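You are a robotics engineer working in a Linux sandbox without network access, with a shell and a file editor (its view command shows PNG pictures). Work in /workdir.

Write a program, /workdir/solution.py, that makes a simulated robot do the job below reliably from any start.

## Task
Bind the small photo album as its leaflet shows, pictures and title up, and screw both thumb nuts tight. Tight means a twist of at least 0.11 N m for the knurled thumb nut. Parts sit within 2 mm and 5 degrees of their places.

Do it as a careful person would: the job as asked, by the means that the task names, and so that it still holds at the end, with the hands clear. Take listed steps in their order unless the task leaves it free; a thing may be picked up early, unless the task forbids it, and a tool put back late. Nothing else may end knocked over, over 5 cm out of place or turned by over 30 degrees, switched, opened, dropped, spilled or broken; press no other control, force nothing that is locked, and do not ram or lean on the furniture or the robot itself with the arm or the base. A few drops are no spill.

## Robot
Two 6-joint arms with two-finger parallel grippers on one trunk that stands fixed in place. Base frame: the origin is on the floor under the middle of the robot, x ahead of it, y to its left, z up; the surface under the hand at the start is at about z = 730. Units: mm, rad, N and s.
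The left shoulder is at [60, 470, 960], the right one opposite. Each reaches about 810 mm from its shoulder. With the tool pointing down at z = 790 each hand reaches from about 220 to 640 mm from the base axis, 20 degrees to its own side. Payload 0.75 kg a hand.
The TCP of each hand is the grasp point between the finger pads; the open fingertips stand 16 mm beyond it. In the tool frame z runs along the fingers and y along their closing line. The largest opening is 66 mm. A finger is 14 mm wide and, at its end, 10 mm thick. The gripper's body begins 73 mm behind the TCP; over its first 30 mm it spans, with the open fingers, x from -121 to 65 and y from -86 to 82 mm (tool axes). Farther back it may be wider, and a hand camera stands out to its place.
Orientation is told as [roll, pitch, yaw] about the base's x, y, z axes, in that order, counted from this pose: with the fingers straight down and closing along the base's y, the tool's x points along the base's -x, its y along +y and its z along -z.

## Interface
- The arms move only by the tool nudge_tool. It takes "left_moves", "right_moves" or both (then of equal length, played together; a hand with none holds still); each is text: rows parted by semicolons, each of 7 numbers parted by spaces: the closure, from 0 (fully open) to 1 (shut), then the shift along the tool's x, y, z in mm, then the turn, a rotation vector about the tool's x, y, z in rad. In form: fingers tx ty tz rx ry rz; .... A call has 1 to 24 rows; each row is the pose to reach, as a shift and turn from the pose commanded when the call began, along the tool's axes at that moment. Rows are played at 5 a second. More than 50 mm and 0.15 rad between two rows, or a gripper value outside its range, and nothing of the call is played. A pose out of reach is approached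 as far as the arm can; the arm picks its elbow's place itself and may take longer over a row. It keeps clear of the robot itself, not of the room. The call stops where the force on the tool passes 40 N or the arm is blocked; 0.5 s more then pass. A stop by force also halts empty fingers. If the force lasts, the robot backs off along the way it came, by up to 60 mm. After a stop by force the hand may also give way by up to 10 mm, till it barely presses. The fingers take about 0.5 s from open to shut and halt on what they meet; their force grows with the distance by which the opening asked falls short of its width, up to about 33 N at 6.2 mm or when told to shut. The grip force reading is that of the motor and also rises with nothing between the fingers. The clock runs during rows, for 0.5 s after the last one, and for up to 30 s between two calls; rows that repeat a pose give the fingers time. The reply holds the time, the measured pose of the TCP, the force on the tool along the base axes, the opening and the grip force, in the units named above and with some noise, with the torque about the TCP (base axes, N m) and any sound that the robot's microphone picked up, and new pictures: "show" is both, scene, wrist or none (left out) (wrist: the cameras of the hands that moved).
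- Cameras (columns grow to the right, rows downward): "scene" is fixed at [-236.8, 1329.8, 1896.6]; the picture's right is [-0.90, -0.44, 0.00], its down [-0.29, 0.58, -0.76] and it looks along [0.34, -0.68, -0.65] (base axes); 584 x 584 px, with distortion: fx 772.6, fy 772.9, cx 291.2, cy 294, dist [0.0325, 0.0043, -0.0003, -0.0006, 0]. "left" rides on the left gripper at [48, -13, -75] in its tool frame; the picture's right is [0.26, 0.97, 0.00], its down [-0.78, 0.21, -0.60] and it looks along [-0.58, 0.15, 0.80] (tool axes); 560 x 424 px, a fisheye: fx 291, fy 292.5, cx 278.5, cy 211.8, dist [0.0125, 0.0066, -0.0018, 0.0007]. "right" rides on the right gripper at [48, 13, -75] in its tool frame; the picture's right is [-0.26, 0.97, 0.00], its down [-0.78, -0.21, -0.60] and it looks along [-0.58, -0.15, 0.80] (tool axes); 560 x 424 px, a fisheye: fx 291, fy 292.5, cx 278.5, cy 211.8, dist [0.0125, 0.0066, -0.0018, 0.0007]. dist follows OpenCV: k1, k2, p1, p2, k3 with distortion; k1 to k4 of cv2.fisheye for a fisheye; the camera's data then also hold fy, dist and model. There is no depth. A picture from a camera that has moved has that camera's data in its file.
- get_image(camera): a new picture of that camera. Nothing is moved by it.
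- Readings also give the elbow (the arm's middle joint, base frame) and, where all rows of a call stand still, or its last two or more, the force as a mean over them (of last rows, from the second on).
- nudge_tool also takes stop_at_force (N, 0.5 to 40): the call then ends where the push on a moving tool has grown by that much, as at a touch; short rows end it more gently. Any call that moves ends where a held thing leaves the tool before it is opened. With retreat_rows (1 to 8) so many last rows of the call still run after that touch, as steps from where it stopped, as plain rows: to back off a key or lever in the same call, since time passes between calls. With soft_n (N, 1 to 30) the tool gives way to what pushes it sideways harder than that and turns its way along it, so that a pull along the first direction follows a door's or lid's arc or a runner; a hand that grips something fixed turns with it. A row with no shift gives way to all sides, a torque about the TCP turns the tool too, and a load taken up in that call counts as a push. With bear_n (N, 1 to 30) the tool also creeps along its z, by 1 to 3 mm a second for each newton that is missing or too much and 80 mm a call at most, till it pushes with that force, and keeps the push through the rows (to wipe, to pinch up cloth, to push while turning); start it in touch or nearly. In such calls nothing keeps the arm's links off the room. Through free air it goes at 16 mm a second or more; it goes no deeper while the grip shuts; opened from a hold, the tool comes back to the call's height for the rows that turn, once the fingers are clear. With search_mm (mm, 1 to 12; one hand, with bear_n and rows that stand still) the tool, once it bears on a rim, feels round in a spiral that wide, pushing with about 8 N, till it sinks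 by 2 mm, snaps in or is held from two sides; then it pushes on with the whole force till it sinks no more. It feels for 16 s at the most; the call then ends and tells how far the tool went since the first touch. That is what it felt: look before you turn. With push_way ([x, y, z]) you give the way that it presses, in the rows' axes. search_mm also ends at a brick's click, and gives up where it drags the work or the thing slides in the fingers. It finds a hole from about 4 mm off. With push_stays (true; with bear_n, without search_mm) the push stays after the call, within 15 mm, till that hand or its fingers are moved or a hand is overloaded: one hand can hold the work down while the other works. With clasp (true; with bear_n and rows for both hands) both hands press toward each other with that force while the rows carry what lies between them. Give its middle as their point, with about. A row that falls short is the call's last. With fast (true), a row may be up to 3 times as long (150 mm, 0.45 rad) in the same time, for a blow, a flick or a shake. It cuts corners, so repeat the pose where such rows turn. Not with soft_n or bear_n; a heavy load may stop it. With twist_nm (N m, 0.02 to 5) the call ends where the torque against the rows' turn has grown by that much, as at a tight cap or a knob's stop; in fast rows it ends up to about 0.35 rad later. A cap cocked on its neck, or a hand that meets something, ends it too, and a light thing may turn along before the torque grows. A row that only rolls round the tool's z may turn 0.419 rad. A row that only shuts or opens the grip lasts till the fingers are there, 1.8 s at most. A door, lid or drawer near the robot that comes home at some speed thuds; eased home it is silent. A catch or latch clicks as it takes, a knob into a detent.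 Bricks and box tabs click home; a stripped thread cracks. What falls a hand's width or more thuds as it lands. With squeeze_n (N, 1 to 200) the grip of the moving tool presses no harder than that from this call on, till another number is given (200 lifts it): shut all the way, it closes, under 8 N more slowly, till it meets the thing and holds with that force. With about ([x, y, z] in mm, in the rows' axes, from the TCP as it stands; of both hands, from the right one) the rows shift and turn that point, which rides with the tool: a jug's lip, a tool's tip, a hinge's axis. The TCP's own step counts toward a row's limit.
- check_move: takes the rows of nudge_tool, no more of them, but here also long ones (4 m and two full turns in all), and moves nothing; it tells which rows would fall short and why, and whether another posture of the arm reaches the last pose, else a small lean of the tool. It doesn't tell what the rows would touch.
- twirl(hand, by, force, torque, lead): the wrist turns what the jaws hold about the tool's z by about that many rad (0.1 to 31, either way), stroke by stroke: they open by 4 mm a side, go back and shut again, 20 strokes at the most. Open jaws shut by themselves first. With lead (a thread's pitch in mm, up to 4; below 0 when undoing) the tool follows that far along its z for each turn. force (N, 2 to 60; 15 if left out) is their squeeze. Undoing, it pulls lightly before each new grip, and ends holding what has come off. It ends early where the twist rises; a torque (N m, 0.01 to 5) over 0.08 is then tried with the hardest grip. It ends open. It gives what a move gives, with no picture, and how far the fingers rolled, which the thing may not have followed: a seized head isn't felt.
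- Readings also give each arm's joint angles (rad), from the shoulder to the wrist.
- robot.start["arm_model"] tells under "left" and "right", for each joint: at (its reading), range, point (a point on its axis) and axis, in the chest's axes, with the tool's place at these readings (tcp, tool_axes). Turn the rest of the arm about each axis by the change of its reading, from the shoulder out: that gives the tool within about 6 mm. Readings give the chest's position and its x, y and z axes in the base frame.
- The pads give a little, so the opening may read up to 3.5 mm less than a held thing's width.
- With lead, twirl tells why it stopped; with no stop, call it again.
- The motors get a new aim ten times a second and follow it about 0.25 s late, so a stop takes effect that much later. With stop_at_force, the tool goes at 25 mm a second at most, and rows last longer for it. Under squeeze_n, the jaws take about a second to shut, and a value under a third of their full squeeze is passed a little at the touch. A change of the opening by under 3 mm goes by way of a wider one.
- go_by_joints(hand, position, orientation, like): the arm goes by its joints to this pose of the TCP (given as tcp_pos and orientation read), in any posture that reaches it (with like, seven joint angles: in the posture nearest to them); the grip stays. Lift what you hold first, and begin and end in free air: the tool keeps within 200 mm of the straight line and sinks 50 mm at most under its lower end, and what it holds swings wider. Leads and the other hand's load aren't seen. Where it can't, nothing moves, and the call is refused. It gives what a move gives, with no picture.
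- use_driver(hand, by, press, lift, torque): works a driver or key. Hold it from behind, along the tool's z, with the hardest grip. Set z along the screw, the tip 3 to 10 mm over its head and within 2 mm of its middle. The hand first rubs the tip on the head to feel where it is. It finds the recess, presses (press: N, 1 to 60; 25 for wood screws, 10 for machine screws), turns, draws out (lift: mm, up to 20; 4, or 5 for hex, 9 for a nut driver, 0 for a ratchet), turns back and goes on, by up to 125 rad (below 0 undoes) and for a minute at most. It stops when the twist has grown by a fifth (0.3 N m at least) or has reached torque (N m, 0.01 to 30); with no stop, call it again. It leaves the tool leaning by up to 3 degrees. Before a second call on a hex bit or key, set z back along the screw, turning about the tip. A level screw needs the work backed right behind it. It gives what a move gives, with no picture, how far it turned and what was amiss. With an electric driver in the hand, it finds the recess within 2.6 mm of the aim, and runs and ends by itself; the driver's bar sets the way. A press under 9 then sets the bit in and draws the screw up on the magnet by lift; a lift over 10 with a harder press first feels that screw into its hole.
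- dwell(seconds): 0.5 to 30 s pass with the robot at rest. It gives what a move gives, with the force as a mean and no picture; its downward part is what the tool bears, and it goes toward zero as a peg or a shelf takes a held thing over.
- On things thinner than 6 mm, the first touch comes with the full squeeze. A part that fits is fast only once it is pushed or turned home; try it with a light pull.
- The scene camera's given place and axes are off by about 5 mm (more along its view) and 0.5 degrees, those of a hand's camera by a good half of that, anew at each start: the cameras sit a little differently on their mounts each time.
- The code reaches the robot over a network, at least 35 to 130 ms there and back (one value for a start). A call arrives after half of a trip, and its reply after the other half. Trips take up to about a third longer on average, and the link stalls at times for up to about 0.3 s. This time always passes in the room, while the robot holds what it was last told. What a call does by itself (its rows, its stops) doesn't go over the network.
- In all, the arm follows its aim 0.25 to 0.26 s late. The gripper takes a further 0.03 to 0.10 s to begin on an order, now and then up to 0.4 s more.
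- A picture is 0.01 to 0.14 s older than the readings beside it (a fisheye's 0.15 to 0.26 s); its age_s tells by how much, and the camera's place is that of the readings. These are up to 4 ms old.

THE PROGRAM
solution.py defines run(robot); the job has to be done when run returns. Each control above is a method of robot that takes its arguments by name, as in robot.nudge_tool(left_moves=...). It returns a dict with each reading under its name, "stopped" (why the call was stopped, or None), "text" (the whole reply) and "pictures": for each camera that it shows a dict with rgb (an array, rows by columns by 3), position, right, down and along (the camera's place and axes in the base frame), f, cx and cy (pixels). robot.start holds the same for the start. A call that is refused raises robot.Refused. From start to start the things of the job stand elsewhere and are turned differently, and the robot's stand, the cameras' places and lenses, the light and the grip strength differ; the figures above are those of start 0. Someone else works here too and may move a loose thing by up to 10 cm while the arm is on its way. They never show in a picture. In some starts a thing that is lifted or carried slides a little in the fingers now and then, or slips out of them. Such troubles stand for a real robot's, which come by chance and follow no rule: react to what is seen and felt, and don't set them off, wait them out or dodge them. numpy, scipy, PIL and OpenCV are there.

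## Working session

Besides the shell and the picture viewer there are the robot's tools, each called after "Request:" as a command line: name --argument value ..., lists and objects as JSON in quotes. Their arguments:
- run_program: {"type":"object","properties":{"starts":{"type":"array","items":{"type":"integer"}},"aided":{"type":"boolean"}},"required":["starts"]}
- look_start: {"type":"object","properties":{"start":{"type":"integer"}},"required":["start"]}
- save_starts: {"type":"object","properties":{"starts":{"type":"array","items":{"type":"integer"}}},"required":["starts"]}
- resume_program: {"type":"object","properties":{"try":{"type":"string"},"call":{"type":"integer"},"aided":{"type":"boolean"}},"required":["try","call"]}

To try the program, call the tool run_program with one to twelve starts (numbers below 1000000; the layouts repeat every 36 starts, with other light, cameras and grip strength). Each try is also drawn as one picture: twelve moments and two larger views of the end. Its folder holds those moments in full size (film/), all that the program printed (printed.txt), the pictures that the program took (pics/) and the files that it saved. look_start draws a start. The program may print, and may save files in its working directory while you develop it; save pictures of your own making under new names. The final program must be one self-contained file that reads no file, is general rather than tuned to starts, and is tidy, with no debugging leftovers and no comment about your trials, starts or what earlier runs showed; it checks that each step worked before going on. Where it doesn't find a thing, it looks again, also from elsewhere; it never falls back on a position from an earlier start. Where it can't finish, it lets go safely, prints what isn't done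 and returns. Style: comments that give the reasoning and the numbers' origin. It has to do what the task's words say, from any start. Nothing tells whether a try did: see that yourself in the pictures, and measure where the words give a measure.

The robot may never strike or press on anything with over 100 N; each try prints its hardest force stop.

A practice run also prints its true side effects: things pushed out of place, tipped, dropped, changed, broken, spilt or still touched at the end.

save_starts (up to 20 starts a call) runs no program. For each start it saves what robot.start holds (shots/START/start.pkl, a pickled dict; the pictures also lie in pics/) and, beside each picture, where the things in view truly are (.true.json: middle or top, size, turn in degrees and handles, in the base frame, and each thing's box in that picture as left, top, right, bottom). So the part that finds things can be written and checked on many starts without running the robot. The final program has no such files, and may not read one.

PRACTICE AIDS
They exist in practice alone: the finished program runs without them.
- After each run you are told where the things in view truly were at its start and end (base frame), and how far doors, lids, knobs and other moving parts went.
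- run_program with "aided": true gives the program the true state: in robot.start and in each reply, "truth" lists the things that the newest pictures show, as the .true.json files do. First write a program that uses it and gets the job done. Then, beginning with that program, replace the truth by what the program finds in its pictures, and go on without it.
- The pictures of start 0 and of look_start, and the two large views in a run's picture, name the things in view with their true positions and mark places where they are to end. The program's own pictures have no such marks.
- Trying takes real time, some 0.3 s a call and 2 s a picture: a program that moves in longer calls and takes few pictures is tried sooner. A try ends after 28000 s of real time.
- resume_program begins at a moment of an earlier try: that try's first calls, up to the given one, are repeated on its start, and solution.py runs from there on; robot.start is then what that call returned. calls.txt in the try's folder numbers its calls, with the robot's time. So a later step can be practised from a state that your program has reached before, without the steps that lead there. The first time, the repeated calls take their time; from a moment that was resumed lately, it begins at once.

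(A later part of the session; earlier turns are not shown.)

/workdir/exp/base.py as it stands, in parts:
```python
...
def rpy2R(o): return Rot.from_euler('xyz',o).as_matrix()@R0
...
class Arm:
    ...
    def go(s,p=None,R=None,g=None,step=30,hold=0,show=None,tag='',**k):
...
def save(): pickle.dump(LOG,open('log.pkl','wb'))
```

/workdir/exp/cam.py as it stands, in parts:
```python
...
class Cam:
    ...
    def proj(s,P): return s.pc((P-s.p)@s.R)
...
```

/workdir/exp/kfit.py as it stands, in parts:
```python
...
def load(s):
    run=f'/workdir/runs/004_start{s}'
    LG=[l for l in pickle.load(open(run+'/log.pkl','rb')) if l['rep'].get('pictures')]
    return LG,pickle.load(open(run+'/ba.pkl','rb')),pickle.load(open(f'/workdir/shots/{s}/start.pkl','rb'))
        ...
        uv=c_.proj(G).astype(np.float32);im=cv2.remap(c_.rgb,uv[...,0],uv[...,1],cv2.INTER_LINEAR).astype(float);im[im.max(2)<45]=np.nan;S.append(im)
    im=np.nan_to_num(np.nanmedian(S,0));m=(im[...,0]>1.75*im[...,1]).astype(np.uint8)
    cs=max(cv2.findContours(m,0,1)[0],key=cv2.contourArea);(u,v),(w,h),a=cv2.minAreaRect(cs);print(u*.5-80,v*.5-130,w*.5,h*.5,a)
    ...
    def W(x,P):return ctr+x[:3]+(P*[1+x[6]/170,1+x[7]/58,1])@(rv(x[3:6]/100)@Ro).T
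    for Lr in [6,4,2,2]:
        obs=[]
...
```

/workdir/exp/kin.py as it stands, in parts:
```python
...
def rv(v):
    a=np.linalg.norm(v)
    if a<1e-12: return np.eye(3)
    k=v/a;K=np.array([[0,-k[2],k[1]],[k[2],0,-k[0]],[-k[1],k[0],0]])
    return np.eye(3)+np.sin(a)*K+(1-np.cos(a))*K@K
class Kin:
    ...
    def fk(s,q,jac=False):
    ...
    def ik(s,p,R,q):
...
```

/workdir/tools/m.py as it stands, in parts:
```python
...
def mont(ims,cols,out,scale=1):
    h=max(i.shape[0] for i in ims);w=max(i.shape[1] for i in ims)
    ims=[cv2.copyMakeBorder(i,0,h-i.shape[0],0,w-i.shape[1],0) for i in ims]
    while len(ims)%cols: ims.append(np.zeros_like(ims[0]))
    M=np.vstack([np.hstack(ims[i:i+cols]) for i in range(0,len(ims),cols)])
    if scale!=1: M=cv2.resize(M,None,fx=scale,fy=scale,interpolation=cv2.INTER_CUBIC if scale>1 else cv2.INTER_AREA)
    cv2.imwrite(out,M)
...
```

```bash
cd /workdir; sed -i 's/c\[2\]+18/c[2]-2/g; s/im\[...,0\]>1.75\*im\[...,1\]/im[...,0]>1.55*im[...,1]/; s/for Lr in \[6,4,2,2\]/for Lr in [10,8,6,4,2,2]/' exp/kfit.py; python3 exp/kfit.py 2>&1 | grep -v -i -e warn -e nanmed
cat > exp/kfit2.py <<'E'
from kfit import *
MT={'left':([48,-13,-75],[[0.26,0.97,0],[-0.78,0.21,-0.6],[-0.58,0.15,0.8]]),'right':([48,13,-75],[[-0.26,0.97,0],[-0.78,-0.21,-0.6],[-0.58,-0.15,0.8]])}
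for s in [0,8,27]:
    LG,B,st=load(s)
    for h in ['left','right']:
        K=Kin(st,h);I=[i for i,l in enumerate(LG) if l['h']==h]
        Q=[];Mp=[];MR=[];E=[]
        for i in I:
            r=LG[i]['rep'];c=Cam(r['pictures'][h]);p=np.array(r[h+'_tcp_pos']);R=rpy2R(r[h+'_orientation'])
            Q.append(K.ik(p,R,np.array(r[h+'_joint angles'])[J]));Mp.append((c.p-p)@R);MR.append(R.T@c.R)
            Rt=B['Rt'][i]@MR[-1].T;pt=B['pt'][i]-Rt@Mp[-1]
            E.append(np.r_[pt-p,np.degrees(Rot.from_matrix(Rt@R.T).as_rotvec())])
        mp=np.mean(Mp,0);mR=Rot.from_matrix(MR).mean().as_matrix();E=np.array(E)
        print(s,h,'mount',mp,np.std(Mp,0),'err mean',E.mean(0),'sd',E.std(0))
        def model(x,q):
            p,R,Jm,A,P=K.fk(q,True)
            tau=np.array([np.cross(P[2]-P[1],[0,0,-1])@A[1]*1.2+np.cross(P[4]-P[1],[0,0,-1])@A[1]*.5+np.cross(p-P[1],[0,0,-1])@A[1]*.5,np.cross(P[4]-P[2],[0,0,-1])@A[2]*.5+np.cross(p-P[2],[0,0,-1])@A[2]*.5,np.cross(p-P[4],[0,0,-1])@A[3],np.cross(p-P[4],[0,0,-1])@A[4]])/300
            dq=x[:6]/100;dq[1:5]+=x[12:16]/100*tau
            p,R=K.fk(q+dq);return p+R@(mp+x[6:9]),R@mR@rv(x[9:12]/100)
        def f(x,m):
            x=x*m;o=[]
            for q,i in zip(Q,I):
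                p,R=model(x,q);o+=[*(B['pt'][i]-p),*(Rot.from_matrix(B['Rt'][i]@R.T).as_rotvec()*200)]
            return np.r_[o,x*.1,x[9:12]*2]
        for m in [np.r_[np.ones(12),np.zeros(4)],np.ones(16)]:
            o=least_squares(f,np.zeros(16),args=(m,),loss='soft_l1');r=o.fun[:len(I)*6].reshape(-1,6)
            print('   dq deg',np.degrees(o.x[:6]/100),'mount',o.x[6:12],'flex',o.x[12:],'rms',np.sqrt((r**2).mean(0)))
        if s==8: print(np.c_[r,np.array(Q)][14:])
E
cd exp; python3 kfit2.py
```

```text
0 [ -0.    -0.01 748.41] 362 [134 279 409  74  24  26  18   3   1   1   3   4   5   5   0   2]
-5.933952331542969 -2.4677886962890625 56.78017044067383 163.40370178222656 1.0912163257598877
[ 0.54  0.73  2.48  0.35  1.77  0.15 -8.29 -3.09] 0.2574384445549996 3602
table [ 16.9   -4.03 747.65]
8 [  0.01  -0.01 745.26] 155 [ 91 132 283 208  90  16  12   6   4   3   2   2   1   4   2   5]
-3.7926559448242188 4.930694580078125 58.51226043701172 171.58290100097656 0.5846304297447205
[ 0.48 -0.53  5.22  0.6   3.07  0.36 -9.29 -3.36] 0.48983378725491283 4972
table [ 30.51  -6.01 744.7 ]
27 [  0.01  -0.01 739.2 ] 136 [ 69 138 193 174  93  58  33  21  47  58   2   3   1   1   2   1]
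-6.739143371582031 -0.3882598876953125 59.05000305175781 172.03585815429688 0.29083898663520813
[  1.35  -1.2    8.28   0.81   4.62   0.16 -13.85  -4.97] 0.25310308979654117 3124
table [ 46.43  -8.37 741.17]
0 left mount [ 47.87 -12.85 -74.46] [0.32 0.25 0.14] err mean [ 3.19  5.16 -2.42  2.62  0.09 -3.23] sd [0.84 0.54 0.75 0.34 0.16 0.4 ]
   dq deg [ 0.01  1.39 -1.41 -1.79  2.32 -2.35] mount [ 1.16  0.03 -1.22 -0.57  0.05  0.04] flex [0. 0. 0. 0.] rms [0.5  0.7  0.56 0.28 0.26 0.29]
   dq deg [-0.    2.15 -1.91 -1.78  2.07 -2.36] mount [ 1.25 -0.03 -2.72 -0.54  0.03  0.03] flex [-0.48  1.24 -0.77 -1.32] rms [0.49 0.75 0.34 0.24 0.3  0.24]
0 right mount [ 48.25  12.04 -74.86] [0.51 0.37 0.19] err mean [ 3.43  2.06 -2.59  1.51 -0.33  3.41] sd [1.95 3.47 0.26 0.46 0.55 0.28]
   dq deg [-0.21 -0.67  1.05  1.34 -1.31 -4.25] mount [-5.    3.65  4.41 -0.57 -0.17 -0.15] flex [0. 0. 0. 0.] rms [0.55 0.89 0.3  0.32 0.38 0.39]
   dq deg [-0.21 -0.46 -0.09  1.31 -1.34 -4.27] mount [-4.93  3.67  4.17 -0.57 -0.17 -0.15] flex [-0.13  2.02 -0.66 -0.28] rms [0.53 0.85 0.33 0.28 0.34 0.44]
8 left mount [ 48.44 -13.07 -74.38] [0.22 0.4  0.18] err mean [ 1.73 -7.05 -3.49  0.5  -3.51  0.16] sd [1.81 3.77 0.9  0.41 0.29 0.5 ]
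   dq deg [ 1.64 -0.17  0.04 -3.49 -0.83  3.15] mount [-3.93  3.58  5.49 -0.19  0.35  0.21] flex [0. 0. 0. 0.] rms [0.46 0.29 0.22 0.28 0.31 0.24]
   dq deg [ 1.64 -0.1  -0.75 -3.5  -0.91  3.15] mount [-3.85  3.53  5.1  -0.14  0.34  0.21] flex [-0.03  1.57  0.03 -0.79] rms [0.44 0.26 0.21 0.27 0.3  0.24]
[[ 0.11 -0.08 -0.11  0.   -0.3  -0.27  1.1   0.69  1.38 -0.    1.06 -0.46]
 [-0.11  0.09 -0.15 -0.03 -0.09  0.09  1.09  0.7   1.37 -0.01  1.06 -0.48]
 [-0.24  0.36 -0.12 -0.26  0.03 -0.12  1.09  0.7   1.36 -0.01  1.07 -0.48]
 [-0.12  0.2  -0.27 -0.32 -0.1  -0.16  1.09  0.7   1.37 -0.01  1.07 -0.47]
 [-0.11 -0.15 -0.    0.07 -0.26 -0.15  1.1   0.7   1.38 -0.01  1.06 -0.47]
 [ 0.04 -0.4   0.53  0.79  0.66  0.26  1.1   0.7   1.42 -0.01  1.04 -0.47]
 [ 0.65  0.18 -0.17 -0.1   0.18 -0.28  1.1   0.7   1.39 -0.01  1.05 -0.47]
 [ 0.43 -0.08 -0.1   0.11  0.22  0.05  1.1   0.7   1.38 -0.01  1.06 -0.47]
 [ 0.35  0.05 -0.04  0.1   0.11 -0.21  1.1   0.7   1.37 -0.01  1.08 -0.47]
 [ 0.14  0.1  -0.3  -0.05 -0.24 -0.04  1.1   0.7   1.37 -0.01  1.07 -0.47]
 [-0.02  0.05 -0.17 -0.26 -0.1  -0.05  1.1   0.7   1.37 -0.01  1.06 -0.47]
 [ 0.02 -0.14 -0.17 -0.15 -0.15  0.02  1.1   0.7   1.37 -0.01  1.05 -0.44]
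 [ 0.1   0.04 -0.12 -0.07 -0.03 -0.21  1.1   0.7   1.37 -0.01  1.05 -0.46]
 [ 0.33 -0.11 -0.3  -0.14 -0.1  -0.32  1.09  0.71  1.36  0.03  1.08 -0.49]
 [ 0.37 -0.13  0.1   0.25  0.36 -0.24  1.1   0.71  1.37 -0.    1.06 -0.47]
 [ 0.22 -0.29 -0.01  0.06  0.08 -0.18  1.11  0.72  1.34 -0.02  1.11 -0.45]
 [ 0.11 -0.01  0.13 -0.04 -0.01  0.05  1.11  0.73  1.36 -0.01  1.07 -0.46]]
8 right mount [ 47.8   13.04 -74.77] [0.87 0.31 0.21] err mean [ 2.25 -1.49 -1.66  0.4   1.81 -1.93] sd [1.97 4.49 0.71 0.16 0.25 0.36]
   dq deg [-0.85 -0.21  0.01  2.03  0.83  0.37] mount [-4.65 -3.2   3.58 -0.27 -0.24 -0.16] flex [0. 0. 0. 0.] rms [0.42 0.31 0.28 0.33 0.5  0.2 ]
   dq deg [-0.85  0.01 -0.05  2.02  0.82  0.37] mount [-4.67 -3.19  3.42 -0.29 -0.22 -0.15] flex [-0.13  0.12 -0.73  0.42] rms [0.43 0.32 0.26 0.34 0.46 0.21]
[[ 0.28 -0.    0.36  0.06  0.31 -0.06  1.1   0.69  1.38 -0.01  1.06 -0.46]
 [-0.01 -0.06 -0.07  0.12 -0.25  0.3   1.09  0.7   1.37 -0.01  1.07 -0.47]
 [ 0.03 -0.1   0.13 -0.09  0.05  0.    1.09  0.7   1.36 -0.01  1.07 -0.48]
 [ 0.01  0.05  0.05  0.23 -0.11 -0.13  1.1   0.7   1.37 -0.01  1.07 -0.47]
 [ 0.14 -0.04  0.1  -0.1  -0.13 -0.08  1.1   0.7   1.38 -0.01  1.07 -0.47]
 [ 0.06 -0.01  0.18 -0.12  0.09  0.12  1.11  0.71  1.35 -0.01  1.07 -0.46]
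 [-0.33  0.08 -0.08 -0.27 -0.35 -0.33  1.1   0.71  1.38 -0.01  1.06 -0.46]
 [ 0.46 -0.09  0.18  0.05  0.05 -0.31  1.1   0.71  1.4  -0.01  1.06 -0.46]
 [ 0.34  0.15  0.28 -0.3   0.05 -0.23  1.1   0.71  1.4  -0.01  1.07 -0.47]
 [-0.12 -0.19  0.07 -0.01 -0.08 -0.35  1.1   0.71  1.4  -0.01  1.06 -0.47]
 [ 0.01 -0.11 -0.22 -0.06 -0.27 -0.33  1.1   0.7   1.4  -0.01  1.04 -0.47]
 [-0.15 -0.25 -0.34  0.37 -0.4  -0.1   1.1   0.7   1.4  -0.01  1.05 -0.5 ]
 [ 0.08 -0.37 -0.28  0.31 -0.19 -0.12  1.1   0.7   1.4  -0.01  1.05 -0.47]
 [-0.71 -0.28 -0.22  0.23 -0.93 -0.18  1.09  0.7   1.39  0.03  1.07 -0.5 ]
 [-0.14 -0.25 -0.12  0.37 -0.43  0.02  1.1   0.7   1.4  -0.    1.05 -0.47]
 [-0.01 -0.07  0.15 -0.05 -0.06 -0.25  1.1   0.7   1.44  0.01  0.99 -0.48]
 [ 0.   -0.12  0.06  0.15 -0.32 -0.03  1.1   0.7   1.41 -0.    1.04 -0.47]]
27 left mount [ 48.24 -12.82 -74.38] [0.48 0.37 0.2 ] err mean [ 1.04  1.8   4.02  1.58 -0.54  1.21] sd [0.91 1.19 0.71 0.19 0.28 0.13]
   dq deg [ 0.39  0.57 -1.08 -1.42  1.5   2.  ] mount [ 0.14  1.25 -3.88  0.08 -0.04 -0.04] flex [0. 0. 0. 0.] rms [0.47 0.32 0.49 0.21 0.25 0.31]
   dq deg [ 0.39  1.61 -2.11 -1.43  1.47  2.01] mount [ 0.19  1.25 -4.12  0.09 -0.04 -0.04] flex [-0.66  1.9  -0.26 -0.67] rms [0.46 0.3  0.27 0.18 0.24 0.3 ]
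27 right mount [ 48.23  13.29 -74.8 ] [0.6  0.68 0.19] err mean [ 2.57  1.04 -4.33 -0.24  0.1  -1.07] sd [2.23 4.08 0.66 0.23 0.17 0.14]
   dq deg [-0.18  0.03  0.18  0.1   0.    0.85] mount [-6.07 -0.33  2.93  0.29 -0.26 -0.18] flex [0. 0. 0. 0.] rms [0.41 0.3  0.47 0.51 0.34 0.4 ]
   dq deg [-0.18 -0.25 -0.27  0.09 -0.01  0.85] mount [-6.05 -0.26  3.06  0.33 -0.23 -0.16] flex [ 0.17  0.92 -1.04  0.11] rms [0.38 0.32 0.37 0.5  0.33 0.42]
```

```bash
cd /workdir
cd exp; cat > t1.py <<'E'
from kfit import *
np.set_printoptions(precision=3)
LG,B,st=load(8)
for h in ['right']:
    K=Kin(st,h)
    for i,l in enumerate(LG):
        if l['h']!=h or (i%3 and l['tag']=='cal'):continue
        r=l['rep'];c=Cam(r['pictures'][h]);p=np.array(r[h+'_tcp_pos']);R=rpy2R(r[h+'_orientation']);q=np.array(r[h+'_joint angles'])[J]
        qq=K.ik(p,R,q)
        print(l['tag'],(c.p-p)@R,Rot.from_matrix(R.T@c.R).as_rotvec()*1000,(q/(2*np.pi/4096))%1,((qq-q)*1000).round(1))
E
python3 t1.py
```

```text
cal [ 49.204  13.033 -74.494] [-447.342 -582.714 1761.08 ] [0.962 0.563 0.791 0.683 0.259 0.164] [-0.  -0.4  0.6  0.8 -1.4 -0.5]
cal [ 47.432  12.348 -74.798] [-448.058 -582.885 1760.744] [0.342 0.266 0.449 0.437 0.886 0.291] [-0.   0.1  1.9  0.2  0.7  0.8]
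cal [ 47.321  12.059 -75.194] [-447.98  -582.868 1760.041] [0.633 0.468 0.202 0.829 0.38  0.874] [-0.9  0.7 -0.4  0.9  0.2 -0.1]
cal [ 49.271  13.255 -74.848] [-448.906 -582.291 1761.354] [0.721 0.608 0.772 0.335 0.107 0.348] [ 0.6 -0.6  1.4  1.4  1.  -2. ]
bl [ 47.351  13.14  -74.959] [-449.44  -583.462 1760.655] [0.044 0.506 0.228 0.437 0.664 0.519] [ 0.2  0.1 -1.  -0.   1.9  0.9]
bl [ 47.151  13.048 -74.566] [-448.675 -583.683 1759.315] [0.221 0.329 0.101 0.437 0.532 0.348] [-0.6  0.1 -1.2  1.5  1.2  0.3]
bl [ 47.175  13.19  -74.989] [-448.153 -581.972 1761.654] [0.614 0.285 0.234 0.437 0.487 0.392] [ 0.4  0.5  1.   0.6 -1.1 -1.3]
bl [ 47.423  12.842 -74.676] [-449.849 -583.158 1760.608] [0.481 0.285 0.797 0.437 0.532 0.956] [-0.   1.6 -0.2 -0.5  1.3  0.9]
bl [ 47.347  12.867 -74.696] [-448.316 -582.768 1760.651] [0.74  0.285 0.968 0.437 0.272 0.519] [ 0.7  1.  -0.5  1.   0.2 -1.1]
bl [ 47.175  13.19  -74.989] [-448.338 -581.776 1760.698] [0.607 0.196 0.671 0.437 0.791 0.082] [-0.8 -0.3  0.3  0.5 -0.5 -0.4]
bl [ 47.275  13.416 -74.831] [-446.837 -582.586 1761.265] [0.348 0.196 0.968 0.437 0.272 0.171] [-1.5 -0.5 -0.7  1.5 -0.5 -0.5]
bl [ 47.251  12.742 -74.678] [-449.114 -583.23  1761.414] [0.74  0.196 0.051 0.437 0.405 0.519] [ 1.8 -0.7  0.4 -0.1 -0.1  0.6]
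bl [ 46.944  12.995 -75.001] [-447.789 -583.271 1761.183] [0.74  0.589 0.051 0.437 0.532 0.519] [ 0.7  0.2  0.9  1.4 -0.6 -1.1]
bl [ 47.101  13.442 -74.67 ] [-447.738 -583.158 1761.316] [0.74  0.589 0.051 0.437 0.709 0.519] [ 0.1  0.  -0.1  0.9  0.  -1.5]
bl [ 47.147  13.067 -74.598] [-447.692 -583.147 1761.552] [0.74  0.589 0.658 0.437 0.582 0.519] [ 0.6 -1.   0.   0.9 -0.3 -1. ]
bl [ 47.308  13.018 -74.503] [-449.944 -583.211 1760.006] [0.74  0.285 0.31  0.437 0.582 0.658] [ 0.9  1.6 -1.7 -0.4  1.5  0.9]
bl [ 47.665  13.137 -74.5  ] [-449.533 -583.414 1760.546] [0.74  0.285 0.31  0.437 0.582 0.348] [ 0.8  1.7 -1.9 -0.2  1.7  0.7]
bl [ 47.252  13.369 -74.521] [-447.584 -583.975 1760.782] [0.918 0.285 0.835 0.513 0.835 0.399] [-0.8  2.  -1.6  1.2  1.  -1.1]
bl [ 47.098  13.06  -74.986] [-449.464 -583.379 1759.823] [0.785 0.285 0.051 0.    0.234 0.348] [-0.6  1.8 -0.6 -0.5  1.7  0.9]
bl [ 47.13   13.205 -74.715] [-448.368 -583.027 1761.912] [0.481 0.285 0.126 0.823 0.032 0.133] [-0.   0.7 -0.1 -0.5  1.2 -1. ]
bl [ 47.326  12.985 -75.02 ] [-449.29  -583.49  1759.816] [0.785 0.285 0.437 0.696 0.715 0.348] [-1.   0.9 -0.   0.9  0.5  0.8]
```

```bash
cd /workdir/exp; cat > t1.py <<'E'
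from kfit import *
np.set_printoptions(precision=2)
for s in [0,8,27]:
  LG,B,st=load(s)
  for h in ['left','right']:
    K=Kin(st,h);I=[i for i,l in enumerate(LG) if l['h']==h]
    rs=[LG[i]['rep'] for i in I];cs=[Cam(r['pictures'][h]) for r in rs]
    p=np.array([r[h+'_tcp_pos'] for r in rs]);R=np.array([rpy2R(r[h+'_orientation']) for r in rs]);q=np.array([r[h+'_joint angles'] for r in rs])[:,J]
    cp=np.array([c.p for c in cs]);cR=np.array([c.R for c in cs])
    A=np.concatenate([R,np.tile(np.eye(3),(len(I),1,1))],2).reshape(-1,6);x=np.linalg.lstsq(A,(cp-p).ravel(),rcond=None)[0]
    mR=Rot.from_matrix(R.transpose(0,2,1)@cR).mean().as_matrix()
    print(s,h,x,(A@x-(cp-p).ravel()).reshape(-1,3).std(0),Rot.from_matrix(mR).as_rotvec()*1000, 'fk-p',np.array([K.fk(a)[0]-b for a,b in zip(q,p)]).std(0))
    mp=np.array([48,-13 if h=='left' else 13,-75.])
    Qs={'joint':q,'tcp':[K.ik(a,b,c) for a,b,c in zip(p,R,q)],'cam':[K.ik(a-b@mR.T@mp,b@mR.T,c) for a,b,c in zip(cp,cR,q)]}
    for nm,Q in Qs.items():
        def model(x,q):
            p,R,Jm,A,P=K.fk(q,True)
            tau=np.array([np.cross(P[2]-P[1],[0,0,-1])@A[1]*1.2+np.cross(P[4]-P[1],[0,0,-1])@A[1]*.5+np.cross(p-P[1],[0,0,-1])@A[1]*.5,np.cross(P[4]-P[2],[0,0,-1])@A[2]*.5+np.cross(p-P[2],[0,0,-1])@A[2]*.5,np.cross(p-P[4],[0,0,-1])@A[3],np.cross(p-P[4],[0,0,-1])@A[4]])/300
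            dq=x[:6]/100;dq[1:5]+=x[12:16]/100*tau
            p,R=K.fk(q+dq);return p+R@(mp+x[6:9])+x[16:19],R@mR@rv(x[9:12]/100)
        def f(x):
            o=[]
            for q_,i in zip(Q,I):
                p_,R_=model(x,q_);o+=[*(B['pt'][i]-p_),*(Rot.from_matrix(B['Rt'][i]@R_.T).as_rotvec()*200)]
            return np.r_[o,x*.1,x[9:12]*2,x[16:]*.3]
        o=least_squares(f,np.zeros(19),loss='soft_l1');r=o.fun[:len(I)*6].reshape(-1,6)
        bl=np.array([LG[i]['tag']=='bl' for i in I])
        print('   ',nm,o.x[6:9],o.x[12:],'rms',np.sqrt((r[~bl]**2).mean(0)),r[bl].std(0) if bl.any() else '')
E
python3 t1.py
```

```text
0 left [ 48.19 -12.79 -74.79  -0.03  -0.46  -0.35] [0.19 0.13 0.13] [-544.61 -418.49 1265.41] fk-p [0.24 0.28 0.28]
    joint [ 0.93 -0.04  1.55] [-0.06  0.68  0.4  -1.96  5.23 -2.02  0.5 ] rms [0.48 0.4  0.47 0.36 0.31 0.36] [0.2  0.31 0.25 0.33 0.16 0.16]
    tcp [ 0.93 -0.03  1.21] [-0.1   1.05  0.41 -2.21  5.09 -1.99  0.26] rms [0.49 0.45 0.47 0.31 0.35 0.23] [0.18 0.24 0.14 0.2  0.21 0.2 ]
    cam [ 0.73 -0.22  0.89] [-0.05  0.99  0.26 -2.14  5.21 -1.62  0.55] rms [0.49 0.44 0.45 0.3  0.31 0.23] [0.18 0.24 0.13 0.21 0.17 0.1 ]
0 right [ 48.23  12.75 -74.48  -0.67  -0.68   0.3 ] [0.16 0.11 0.14] [-449.56 -582.75 1759.82] fk-p [0.34 0.28 0.28]
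    joint [-4.27  2.71  2.34] [-0.36  1.25 -1.28  0.07 -2.54 -2.47 -1.43] rms [0.49 0.26 0.43 0.18 0.29 0.18] 
    tcp [-4.4   2.8   2.47] [-0.21  0.8  -1.39  0.37 -2.89 -2.36 -1.36] rms [0.34 0.19 0.25 0.14 0.27 0.2 ] 
    cam [-4.68  3.03  2.05] [-0.23  0.96 -1.41  0.36 -2.09 -1.84 -1.57] rms [0.28 0.2  0.23 0.12 0.2  0.13] 
8 left [ 48.22 -12.78 -74.62  -0.47   0.27  -0.24] [0.16 0.14 0.18] [-543.   -418.88 1265.45] fk-p [0.33 0.26 0.31]
    joint [-3.35  3.45  5.44] [-0.03  1.47  0.1  -0.15 -2.25 -1.46 -1.59] rms [0.7  0.28 0.28 0.3  0.29 0.29] [0.32 0.24 0.34 0.28 0.22 0.22]
    tcp [-3.38  3.51  4.7 ] [-0.02  1.19 -0.3  -0.88 -2.21 -1.11 -1.32] rms [0.5  0.24 0.2  0.24 0.33 0.28] [0.23 0.17 0.2  0.24 0.23 0.15]
    cam [-3.57  3.3   4.31] [ 0.    1.27 -0.17 -1.21 -1.71 -1.42 -1.56] rms [0.54 0.28 0.25 0.25 0.29 0.29] [0.17 0.19 0.24 0.21 0.17 0.09]
8 right [ 48.23  12.76 -74.68  -0.33   0.99   0.11] [0.19 0.14 0.16] [-448.31 -582.78 1760.79] fk-p [0.33 0.25 0.37]
    joint [-4.91 -3.09  3.68] [-0.15  0.38 -1.02  0.96  1.59 -1.89  0.53] rms [0.45 0.36 0.5  0.49 0.48 0.26] [0.23 0.22 0.41 0.18 0.24 0.22]
    tcp [-4.93 -3.16  3.78] [-0.23  0.52 -0.67  0.37  1.94 -2.05  0.91] rms [0.44 0.33 0.32 0.46 0.52 0.2 ] [0.26 0.13 0.2  0.2  0.27 0.17]
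    cam [-5.15 -2.89  3.57] [-0.14  0.26 -0.51  0.66  2.23 -2.95  0.69] rms [0.38 0.29 0.33 0.43 0.49 0.19] [0.2  0.16 0.16 0.12 0.22 0.1 ]
27 left [ 48.08 -12.71 -74.07  -0.59  -0.17   0.3 ] [0.12 0.15 0.17] [-543.29 -417.97 1263.81] fk-p [0.32 0.17 0.34]
    joint [ 0.37  1.41 -3.75] [-0.61  1.71 -0.31 -0.76  0.58 -1.63  0.3 ] rms [0.46 0.28 0.49 0.21 0.29 0.23] 
    tcp [ 0.42  1.53 -3.06] [-0.51  1.88  0.08 -0.33  0.38 -1.96  0.42] rms [0.41 0.26 0.24 0.18 0.19 0.26] 
    cam [ 0.32  1.21 -3.91] [-0.56  1.82 -0.24 -0.45  0.72 -1.69  0.22] rms [0.39 0.27 0.29 0.14 0.24 0.2 ] 
27 right [ 48.21  12.72 -74.43  -0.99   0.34   0.39] [0.16 0.16 0.14] [-448.78 -581.35 1758.92] fk-p [0.4  0.28 0.33]
    joint [-5.86  0.02  2.1 ] [ 0.19  0.73 -1.35  0.   -0.08 -1.09 -1.21] rms [0.53 0.46 0.69 0.57 0.34 0.51] [0.39 0.29 0.34 0.28 0.25 0.22]
    tcp [-5.79  0.07  2.47] [ 0.18  0.81 -1.36  0.07 -0.02 -0.81 -1.16] rms [0.43 0.4  0.5  0.55 0.33 0.48] [0.2  0.2  0.25 0.31 0.32 0.14]
    cam [-5.97  0.35  1.9 ] [ 0.13  0.8  -1.53  0.09  0.41 -0.98 -1.32] rms [0.41 0.4  0.53 0.54 0.35 0.51] [0.23 0.19 0.26 0.24 0.25 0.13]
```

```bash
cd /workdir
cd exp; cat > t2.py <<'E'
from kfit import *
sys.path.insert(0,'/workdir/tools');from m import mont
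LG,B,st=load(8)
cams=[Cam(l['rep']['pictures'][l['h']]) for l in LG]
for c_,R,p in zip(cams,B['Rt'],B['pt']):c_.R=R;c_.p=p
def orth(c0,yaw,z,W=36,L=92,res=.12,n=8):
    gx,gy=np.meshgrid(np.arange(-L,L,res),np.arange(W,-W,-res));G=np.stack([gx,gy,gx*0],-1)@rv(np.array([0,0,np.radians(yaw)])).T+[*c0,z]
    S=[]
    for c_ in sorted(cams,key=lambda c:np.linalg.norm(c.p-[*c0,z]))[:40]:
        uv=c_.proj(G).astype(np.float32);im=cv2.remap(c_.rgb,uv[...,0],uv[...,1],cv2.INTER_CUBIC).astype(np.float32);bad=im.max(2)<42
        if bad.mean()>.15 or len(S)>=n:continue
        im[bad]=np.nan;S.append(im)
    im=np.nan_to_num(np.nanmedian(S,0)).astype(np.uint8)[...,::-1].copy()
    for x in range(-90,91,10):cv2.line(im,(int((x+L)/res),0),(int((x+L)/res),12),(255,255,255));cv2.putText(im,str(x),(int((x+L)/res),25),0,.4,(255,255,255))
    for y in range(-30,31,5):cv2.line(im,(0,int((W-y)/res)),(12,int((W-y)/res)),(255,255,255));cv2.putText(im,str(y),(14,int((W-y)/res)),0,.4,(255,255,255))
    return im
mont([orth((436,129),179,750),orth((285,0),-90,779.5,W=36,n=30)[:250],orth((479,5),2,750)],1,'/workdir/view/a.png')
E
python3 t2.py 2>/dev/null
```

```text
(no output)
```

View /workdir/view/a.png

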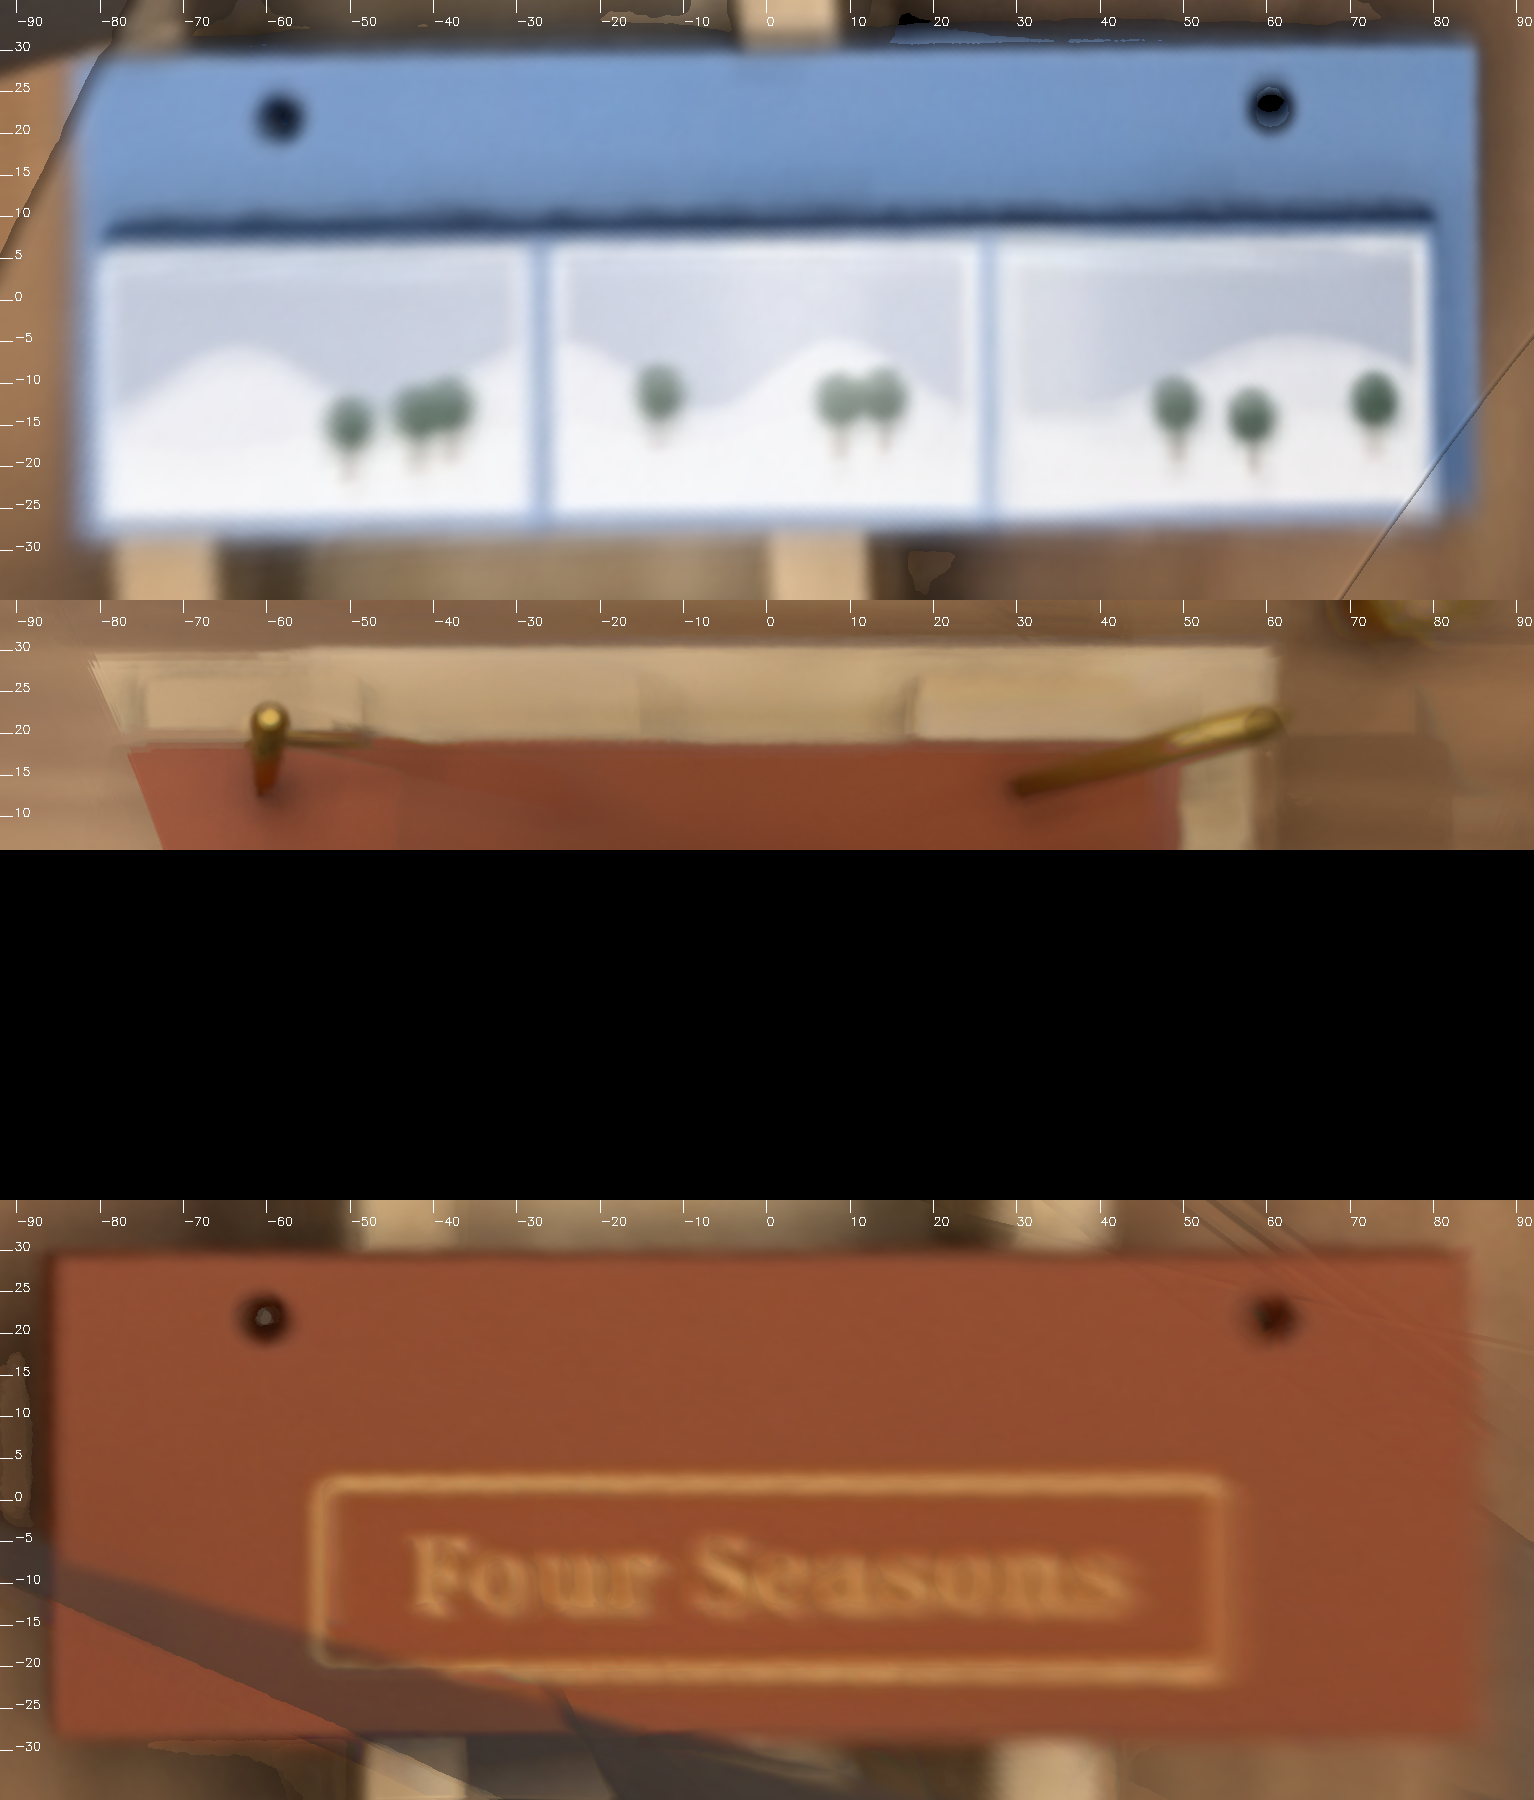

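```bash
cd /workdir
cat exp/base.py exp/kin.py > solution.py; cat >> solution.py <<'E'
def print(*a): pass
def run(robot):
    A={h:Arm(robot,h) for h in ['left','right']}
    V=[(280,430,0,.15),(440,430,0,.1),(470,250,-.3,0),(400,340,-1.57,.1),(270,230,0,.2),(380,130,-1.57,0),(300,40,-.2,.1),(330,170,1.2,.1)]
    for h,sg in [('left',1),('right',-1)]:
        a=A[h];o=A['right' if h=='left' else 'left']
        o.go([330,-sg*520,1000],rpy2R([0,0,0]),tag='park',step=45)
        for x,y,yaw,pit in V:
            if sg<0: y=y*.75
            a.go([x,sg*y,950],rpy2R([0,pit,yaw*sg]),hold=3,tag='sv',show='wrist',step=45)
        a.go([440,sg*150,900],rpy2R([0,-.2,0]),hold=3,tag='fg',show='wrist',step=45)
        for g in [.62,.77]:
            a.go(g=g,hold=5,tag='fg',show='wrist')
        a.go(g=0,hold=2)
    save()
E
```

```text
(no output)
```

Request:
run_program --starts '[2,5,7,10,12,19,23,24,25,27,28,35]' --aided true

```text
start 2: the program ran to its end; ended at 70 s after 26 calls; force stops 0; side effects: none; picture: runs/005_start2/film.png
truly, at the start (base frame, mm): blue album page middle [464.0, 76.0, 748.0], turned -5.0 degrees; album spacer middle [328.0, 396.0, 734.0], turned -7.0 degrees; orange album page middle [426.0, -235.0, 745.0], turned 177.0 degrees; album spacer middle [239.0, 366.0, 745.0], turned -79.0 degrees; yellow album page middle [404.0, 295.0, 742.0], turned -160.0 degrees; album spacer middle [303.0, 302.0, 747.0], turned -92.0 degrees; green album page middle [420.0, -136.0, 754.0], turned -7.0 degrees; album spacer middle [281.0, 253.0, 747.0], turned 86.0 degrees; album front cover middle [457.0, -13.0, 748.0], turned -5.0 degrees; knurled thumb nut middle [356.0, -131.0, 747.0], turned -54.0 degrees; knurled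 thumb nut middle [225.0, -114.0, 737.0], turned 172.0 degrees; spacer rest middle [281.0, 303.0, 738.0], turned -2.0 degrees; album back cover middle [285.0, 0.0, 762.0], turned -90.0 degrees; page rest middle [457.0, -13.0, 738.0], turned -95.0 degrees; pink mailer right inner wall middle [319.0, 418.0, 731.0], turned to 0.0 degrees (shut 90.0, open 0.0); pink mailer right wall top middle [319.0, 448.0, 731.0], turned to -0.0 degrees (shut 90.0, open 0.0)
truly, at the end (base frame, mm): blue album page middle [464.0, 76.0, 748.0], turned -5.0 degrees; album spacer middle [328.0, 396.0, 734.0], turned -7.0 degrees; orange album page middle [426.0, -235.0, 745.0], turned 177.0 degrees; album spacer middle [239.0, 366.0, 745.0], turned -79.0 degrees; yellow album page middle [404.0, 295.0, 742.0], turned -160.0 degrees; album spacer middle [303.0, 302.0, 747.0], turned -92.0 degrees; green album page middle [420.0, -136.0, 754.0], turned -7.0 degrees; album spacer middle [281.0, 253.0, 747.0], turned 86.0 degrees; album front cover middle [457.0, -13.0, 748.0], turned -5.0 degrees; knurled thumb nut middle [356.0, -131.0, 747.0], turned -54.0 degrees; page rest middle [457.0, -13.0, 738.0], turned -95.0 degrees; album back cover middle [285.0, 0.0, 762.0], turned -90.0 degrees; pink mailer right outer wall middle [319.0, 479.0, 731.0], turned to -0.0 degrees (shut 90.0, open 0.0); pink mailer right back ear middle [394.0, 489.0, 731.0], turned to 0.0 degrees (shut 90.0, open 0.0); pink mailer right wall top middle [319.0, 448.0, 731.0], turned to -0.0 degrees (shut 90.0, open 0.0); pink mailer middle [319.0, 595.0, 731.0], turned -90.0 degrees
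truly, parts that move: pink mailer right inner wall turns from 90 (shut) to 0 (open) degrees: 0 at the start, 0 to 0 on the way, 0 at the end; pink mailer right wall top turns from 90 (shut) to 0 (open) degrees: -0 at the start, -0 to -0 on the way, -0 at the end; pink mailer right outer wall turns from 90 (shut) to 0 (open) degrees: -0 at the start, -0 to -0 on the way, -0 at the end; pink mailer right front ear turns from 90 (shut) to 0 (open) degrees: -0 at the start, -0 to -0 on the way, -0 at the end; pink mailer right back ear turns from 90 (shut) to 0 (open) degrees: 0 at the start, 0 to 0 on the way, 0 at the end; pink mailer right lid wing turns from 90 (shut) to 0 (open) degrees: 0 at the start, 0 to 0 on the way, 0 at the end

start 5: the program ran to its end; ended at 69 s after 26 calls; force stops 0; side effects: none; picture: runs/005_start5/film.png
truly, at the start (base frame, mm): blue album page middle [279.0, 270.0, 732.0], turned 177.0 degrees; album spacer middle [246.0, 390.0, 755.0], turned -93.0 degrees; orange album page middle [359.0, -84.0, 747.0], turned 13.0 degrees; album spacer middle [311.0, 411.0, 751.0], turned -68.0 degrees; yellow album page middle [288.0, 452.0, 748.0], turned -141.0 degrees; album spacer middle [439.0, 428.0, 731.0], turned 137.0 degrees; green album page middle [481.0, 19.0, 748.0], turned -4.0 degrees; album spacer middle [479.0, 255.0, 747.0], turned 23.0 degrees; album front cover middle [488.0, 107.0, 748.0], turned -4.0 degrees; knurled thumb nut middle [289.0, -73.0, 737.0], turned -98.0 degrees; knurled thumb nut middle [358.0, 192.0, 737.0], turned 81.0 degrees; album back cover middle [285.0, 100.0, 762.0], turned -90.0 degrees; spacer rest middle [312.0, 385.0, 738.0], turned -3.0 degrees; pink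 mailer right inner wall middle [320.0, 518.0, 731.0], turned to 0.0 degrees (shut 90.0, open 0.0); pink mailer right wall top middle [320.0, 548.0, 731.0], turned to 0.0 degrees (shut 90.0, open 0.0); page rest middle [488.0, 107.0, 738.0], turned -94.0 degrees
truly, at the end (base frame, mm): blue album page middle [279.0, 270.0, 732.0], turned 177.0 degrees; album spacer middle [246.0, 390.0, 755.0], turned -93.0 degrees; orange album page middle [359.0, -84.0, 747.0], turned 13.0 degrees; album spacer middle [311.0, 411.0, 751.0], turned -68.0 degrees; yellow album page middle [288.0, 452.0, 748.0], turned -141.0 degrees; album spacer middle [439.0, 428.0, 731.0], turned 137.0 degrees; green album page middle [481.0, 19.0, 748.0], turned -4.0 degrees; album spacer middle [479.0, 255.0, 747.0], turned 23.0 degrees; album front cover middle [488.0, 107.0, 748.0], turned -4.0 degrees; knurled thumb nut middle [289.0, -73.0, 737.0], turned -98.0 degrees; knurled thumb nut middle [358.0, 192.0, 737.0], turned 81.0 degrees; pink mailer right inner wall middle [320.0, 518.0, 731.0], turned to 0.0 degrees (shut 90.0, open 0.0); pink mailer right wall top middle [320.0, 548.0, 731.0], turned to 0.0 degrees (shut 90.0, open 0.0); pink mailer right outer wall middle [320.0, 579.0, 731.0], turned to -0.0 degrees (shut 90.0, open 0.0); pink mailer right back ear middle [395.0, 589.0, 731.0], turned to 0.0 degrees (shut 90.0, open 0.0); pink mailer right front ear middle [244.0, 589.0, 731.0], turned to -0.0 degrees (shut 90.0, open 0.0)
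truly, parts that move: pink mailer right inner wall turns from 90 (shut) to 0 (open) degrees: 0 at the start, 0 to 0 on the way, 0 at the end; pink mailer right wall top turns from 90 (shut) to 0 (open) degrees: 0 at the start, 0 to 0 on the way, 0 at the end; pink mailer right outer wall turns from 90 (shut) to 0 (open) degrees: -0 at the start, -0 to -0 on the way, -0 at the end; pink mailer right back ear turns from 90 (shut) to 0 (open) degrees: 0 at the start, 0 to 0 on the way, 0 at the end; pink mailer right front ear turns from 90 (shut) to 0 (open) degrees: -0 at the start, -0 to -0 on the way, -0 at the end; pink mailer right lid wing turns from 90 (shut) to 0 (open) degrees: 0 at the start, 0 to 0 on the way, 0 at the end

start 7: the program ran to its end; ended at 69 s after 26 calls; force stops 0; side effects: none; picture: runs/005_start7/film.png
truly, at the start (base frame, mm): blue album page middle [290.0, 292.0, 748.0], turned 74.0 degrees; album spacer middle [233.0, 368.0, 747.0], turned -86.0 degrees; orange album page middle [470.0, -68.0, 748.0], turned 0.0 degrees; album spacer middle [200.0, 303.0, 731.0], turned -88.0 degrees; yellow album page middle [415.0, 371.0, 747.0], turned 101.0 degrees; album spacer middle [384.0, 467.0, 731.0], turned -171.0 degrees; green album page middle [470.0, 21.0, 748.0], turned 0.0 degrees; album spacer middle [364.0, 360.0, 754.0], turned -94.0 degrees; album front cover middle [533.0, 159.0, 743.0], turned -87.0 degrees; knurled thumb nut middle [382.0, 154.0, 737.0], turned -94.0 degrees; knurled thumb nut middle [333.0, -96.0, 737.0], turned 109.0 degrees; spacer rest middle [298.0, 355.0, 738.0], turned 0.0 degrees; album back cover middle [285.0, 100.0, 762.0], turned -90.0 degrees; pink mailer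 right inner wall middle [320.0, 518.0, 731.0], turned to -0.0 degrees (shut 90.0, open 0.0); pink mailer right wall top middle [320.0, 548.0, 731.0], turned to -0.0 degrees (shut 90.0, open 0.0); pink mailer right outer wall middle [320.0, 579.0, 731.0], turned to -0.0 degrees (shut 90.0, open 0.0)
truly, at the end (base frame, mm): blue album page middle [290.0, 292.0, 748.0], turned 74.0 degrees; album spacer middle [233.0, 368.0, 747.0], turned -86.0 degrees; orange album page middle [470.0, -68.0, 748.0], turned 0.0 degrees; album spacer middle [200.0, 303.0, 731.0], turned -88.0 degrees; yellow album page middle [415.0, 371.0, 747.0], turned 101.0 degrees; album spacer middle [384.0, 467.0, 731.0], turned -171.0 degrees; green album page middle [470.0, 21.0, 748.0], turned 0.0 degrees; album spacer middle [364.0, 360.0, 754.0], turned -94.0 degrees; album front cover middle [533.0, 159.0, 743.0], turned -87.0 degrees; knurled thumb nut middle [382.0, 154.0, 737.0], turned -94.0 degrees; knurled thumb nut middle [333.0, -96.0, 737.0], turned 109.0 degrees; pink mailer right inner wall middle [320.0, 518.0, 731.0], turned to -0.0 degrees (shut 90.0, open 0.0); pink mailer right wall top middle [320.0, 548.0, 731.0], turned to -0.0 degrees (shut 90.0, open 0.0); pink mailer right outer wall middle [320.0, 579.0, 731.0], turned to -0.0 degrees (shut 90.0, open 0.0); pink mailer right back ear middle [395.0, 589.0, 731.0], turned to 0.0 degrees (shut 90.0, open 0.0); pink mailer right lid wing middle [471.0, 598.0, 731.0], turned to 0.0 degrees (shut 90.0, open 0.0)
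truly, parts that move: pink mailer right inner wall turns from 90 (shut) to 0 (open) degrees: -0 at the start, -0 to -0 on the way, -0 at the end; pink mailer right wall top turns from 90 (shut) to 0 (open) degrees: -0 at the start, -0 to -0 on the way, -0 at the end; pink mailer right outer wall turns from 90 (shut) to 0 (open) degrees: -0 at the start, -0 to -0 on the way, -0 at the end; pink mailer right back ear turns from 90 (shut) to 0 (open) degrees: 0 at the start, 0 to 0 on the way, 0 at the end; pink mailer right front ear turns from 90 (shut) to 0 (open) degrees: -0 at the start, -0 to -0 on the way, -0 at the end; pink mailer right lid wing turns from 90 (shut) to 0 (open) degrees: 0 at the start, 0 to 0 on the way, 0 at the end

start 10: the program ran to its end; ended at 73 s after 26 calls; force stops 0; side effects: none; picture: runs/005_start10/film.png
truly, at the start (base frame, mm): blue album page middle [443.0, 388.0, 741.0], turned -89.0 degrees; album spacer middle [280.0, 284.0, 747.0], turned -80.0 degrees; orange album page middle [458.0, 73.0, 746.0], turned 108.0 degrees; album spacer middle [324.0, 291.0, 747.0], turned -81.0 degrees; yellow album page middle [298.0, 247.0, 751.0], turned -106.0 degrees; album spacer middle [367.0, 298.0, 747.0], turned -81.0 degrees; green album page middle [511.0, -185.0, 744.0], turned 82.0 degrees; album spacer middle [476.0, 97.0, 747.0], turned 53.0 degrees; album front cover middle [569.0, 240.0, 744.0], turned -93.0 degrees; knurled thumb nut middle [406.0, -25.0, 737.0], turned -41.0 degrees; knurled thumb nut middle [269.0, -46.0, 737.0], turned -147.0 degrees; spacer rest middle [346.0, 295.0, 738.0], turned 9.0 degrees; album back cover middle [335.0, 0.0, 762.0], turned -90.0 degrees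; pink mailer right inner wall middle [369.0, 418.0, 731.0], turned to -0.0 degrees (shut 90.0, open 0.0); pink mailer right wall top middle [369.0, 448.0, 731.0], turned to -0.0 degrees (shut 90.0, open 0.0); pink mailer right outer wall middle [369.0, 479.0, 731.0], turned to -0.0 degrees (shut 90.0, open 0.0)
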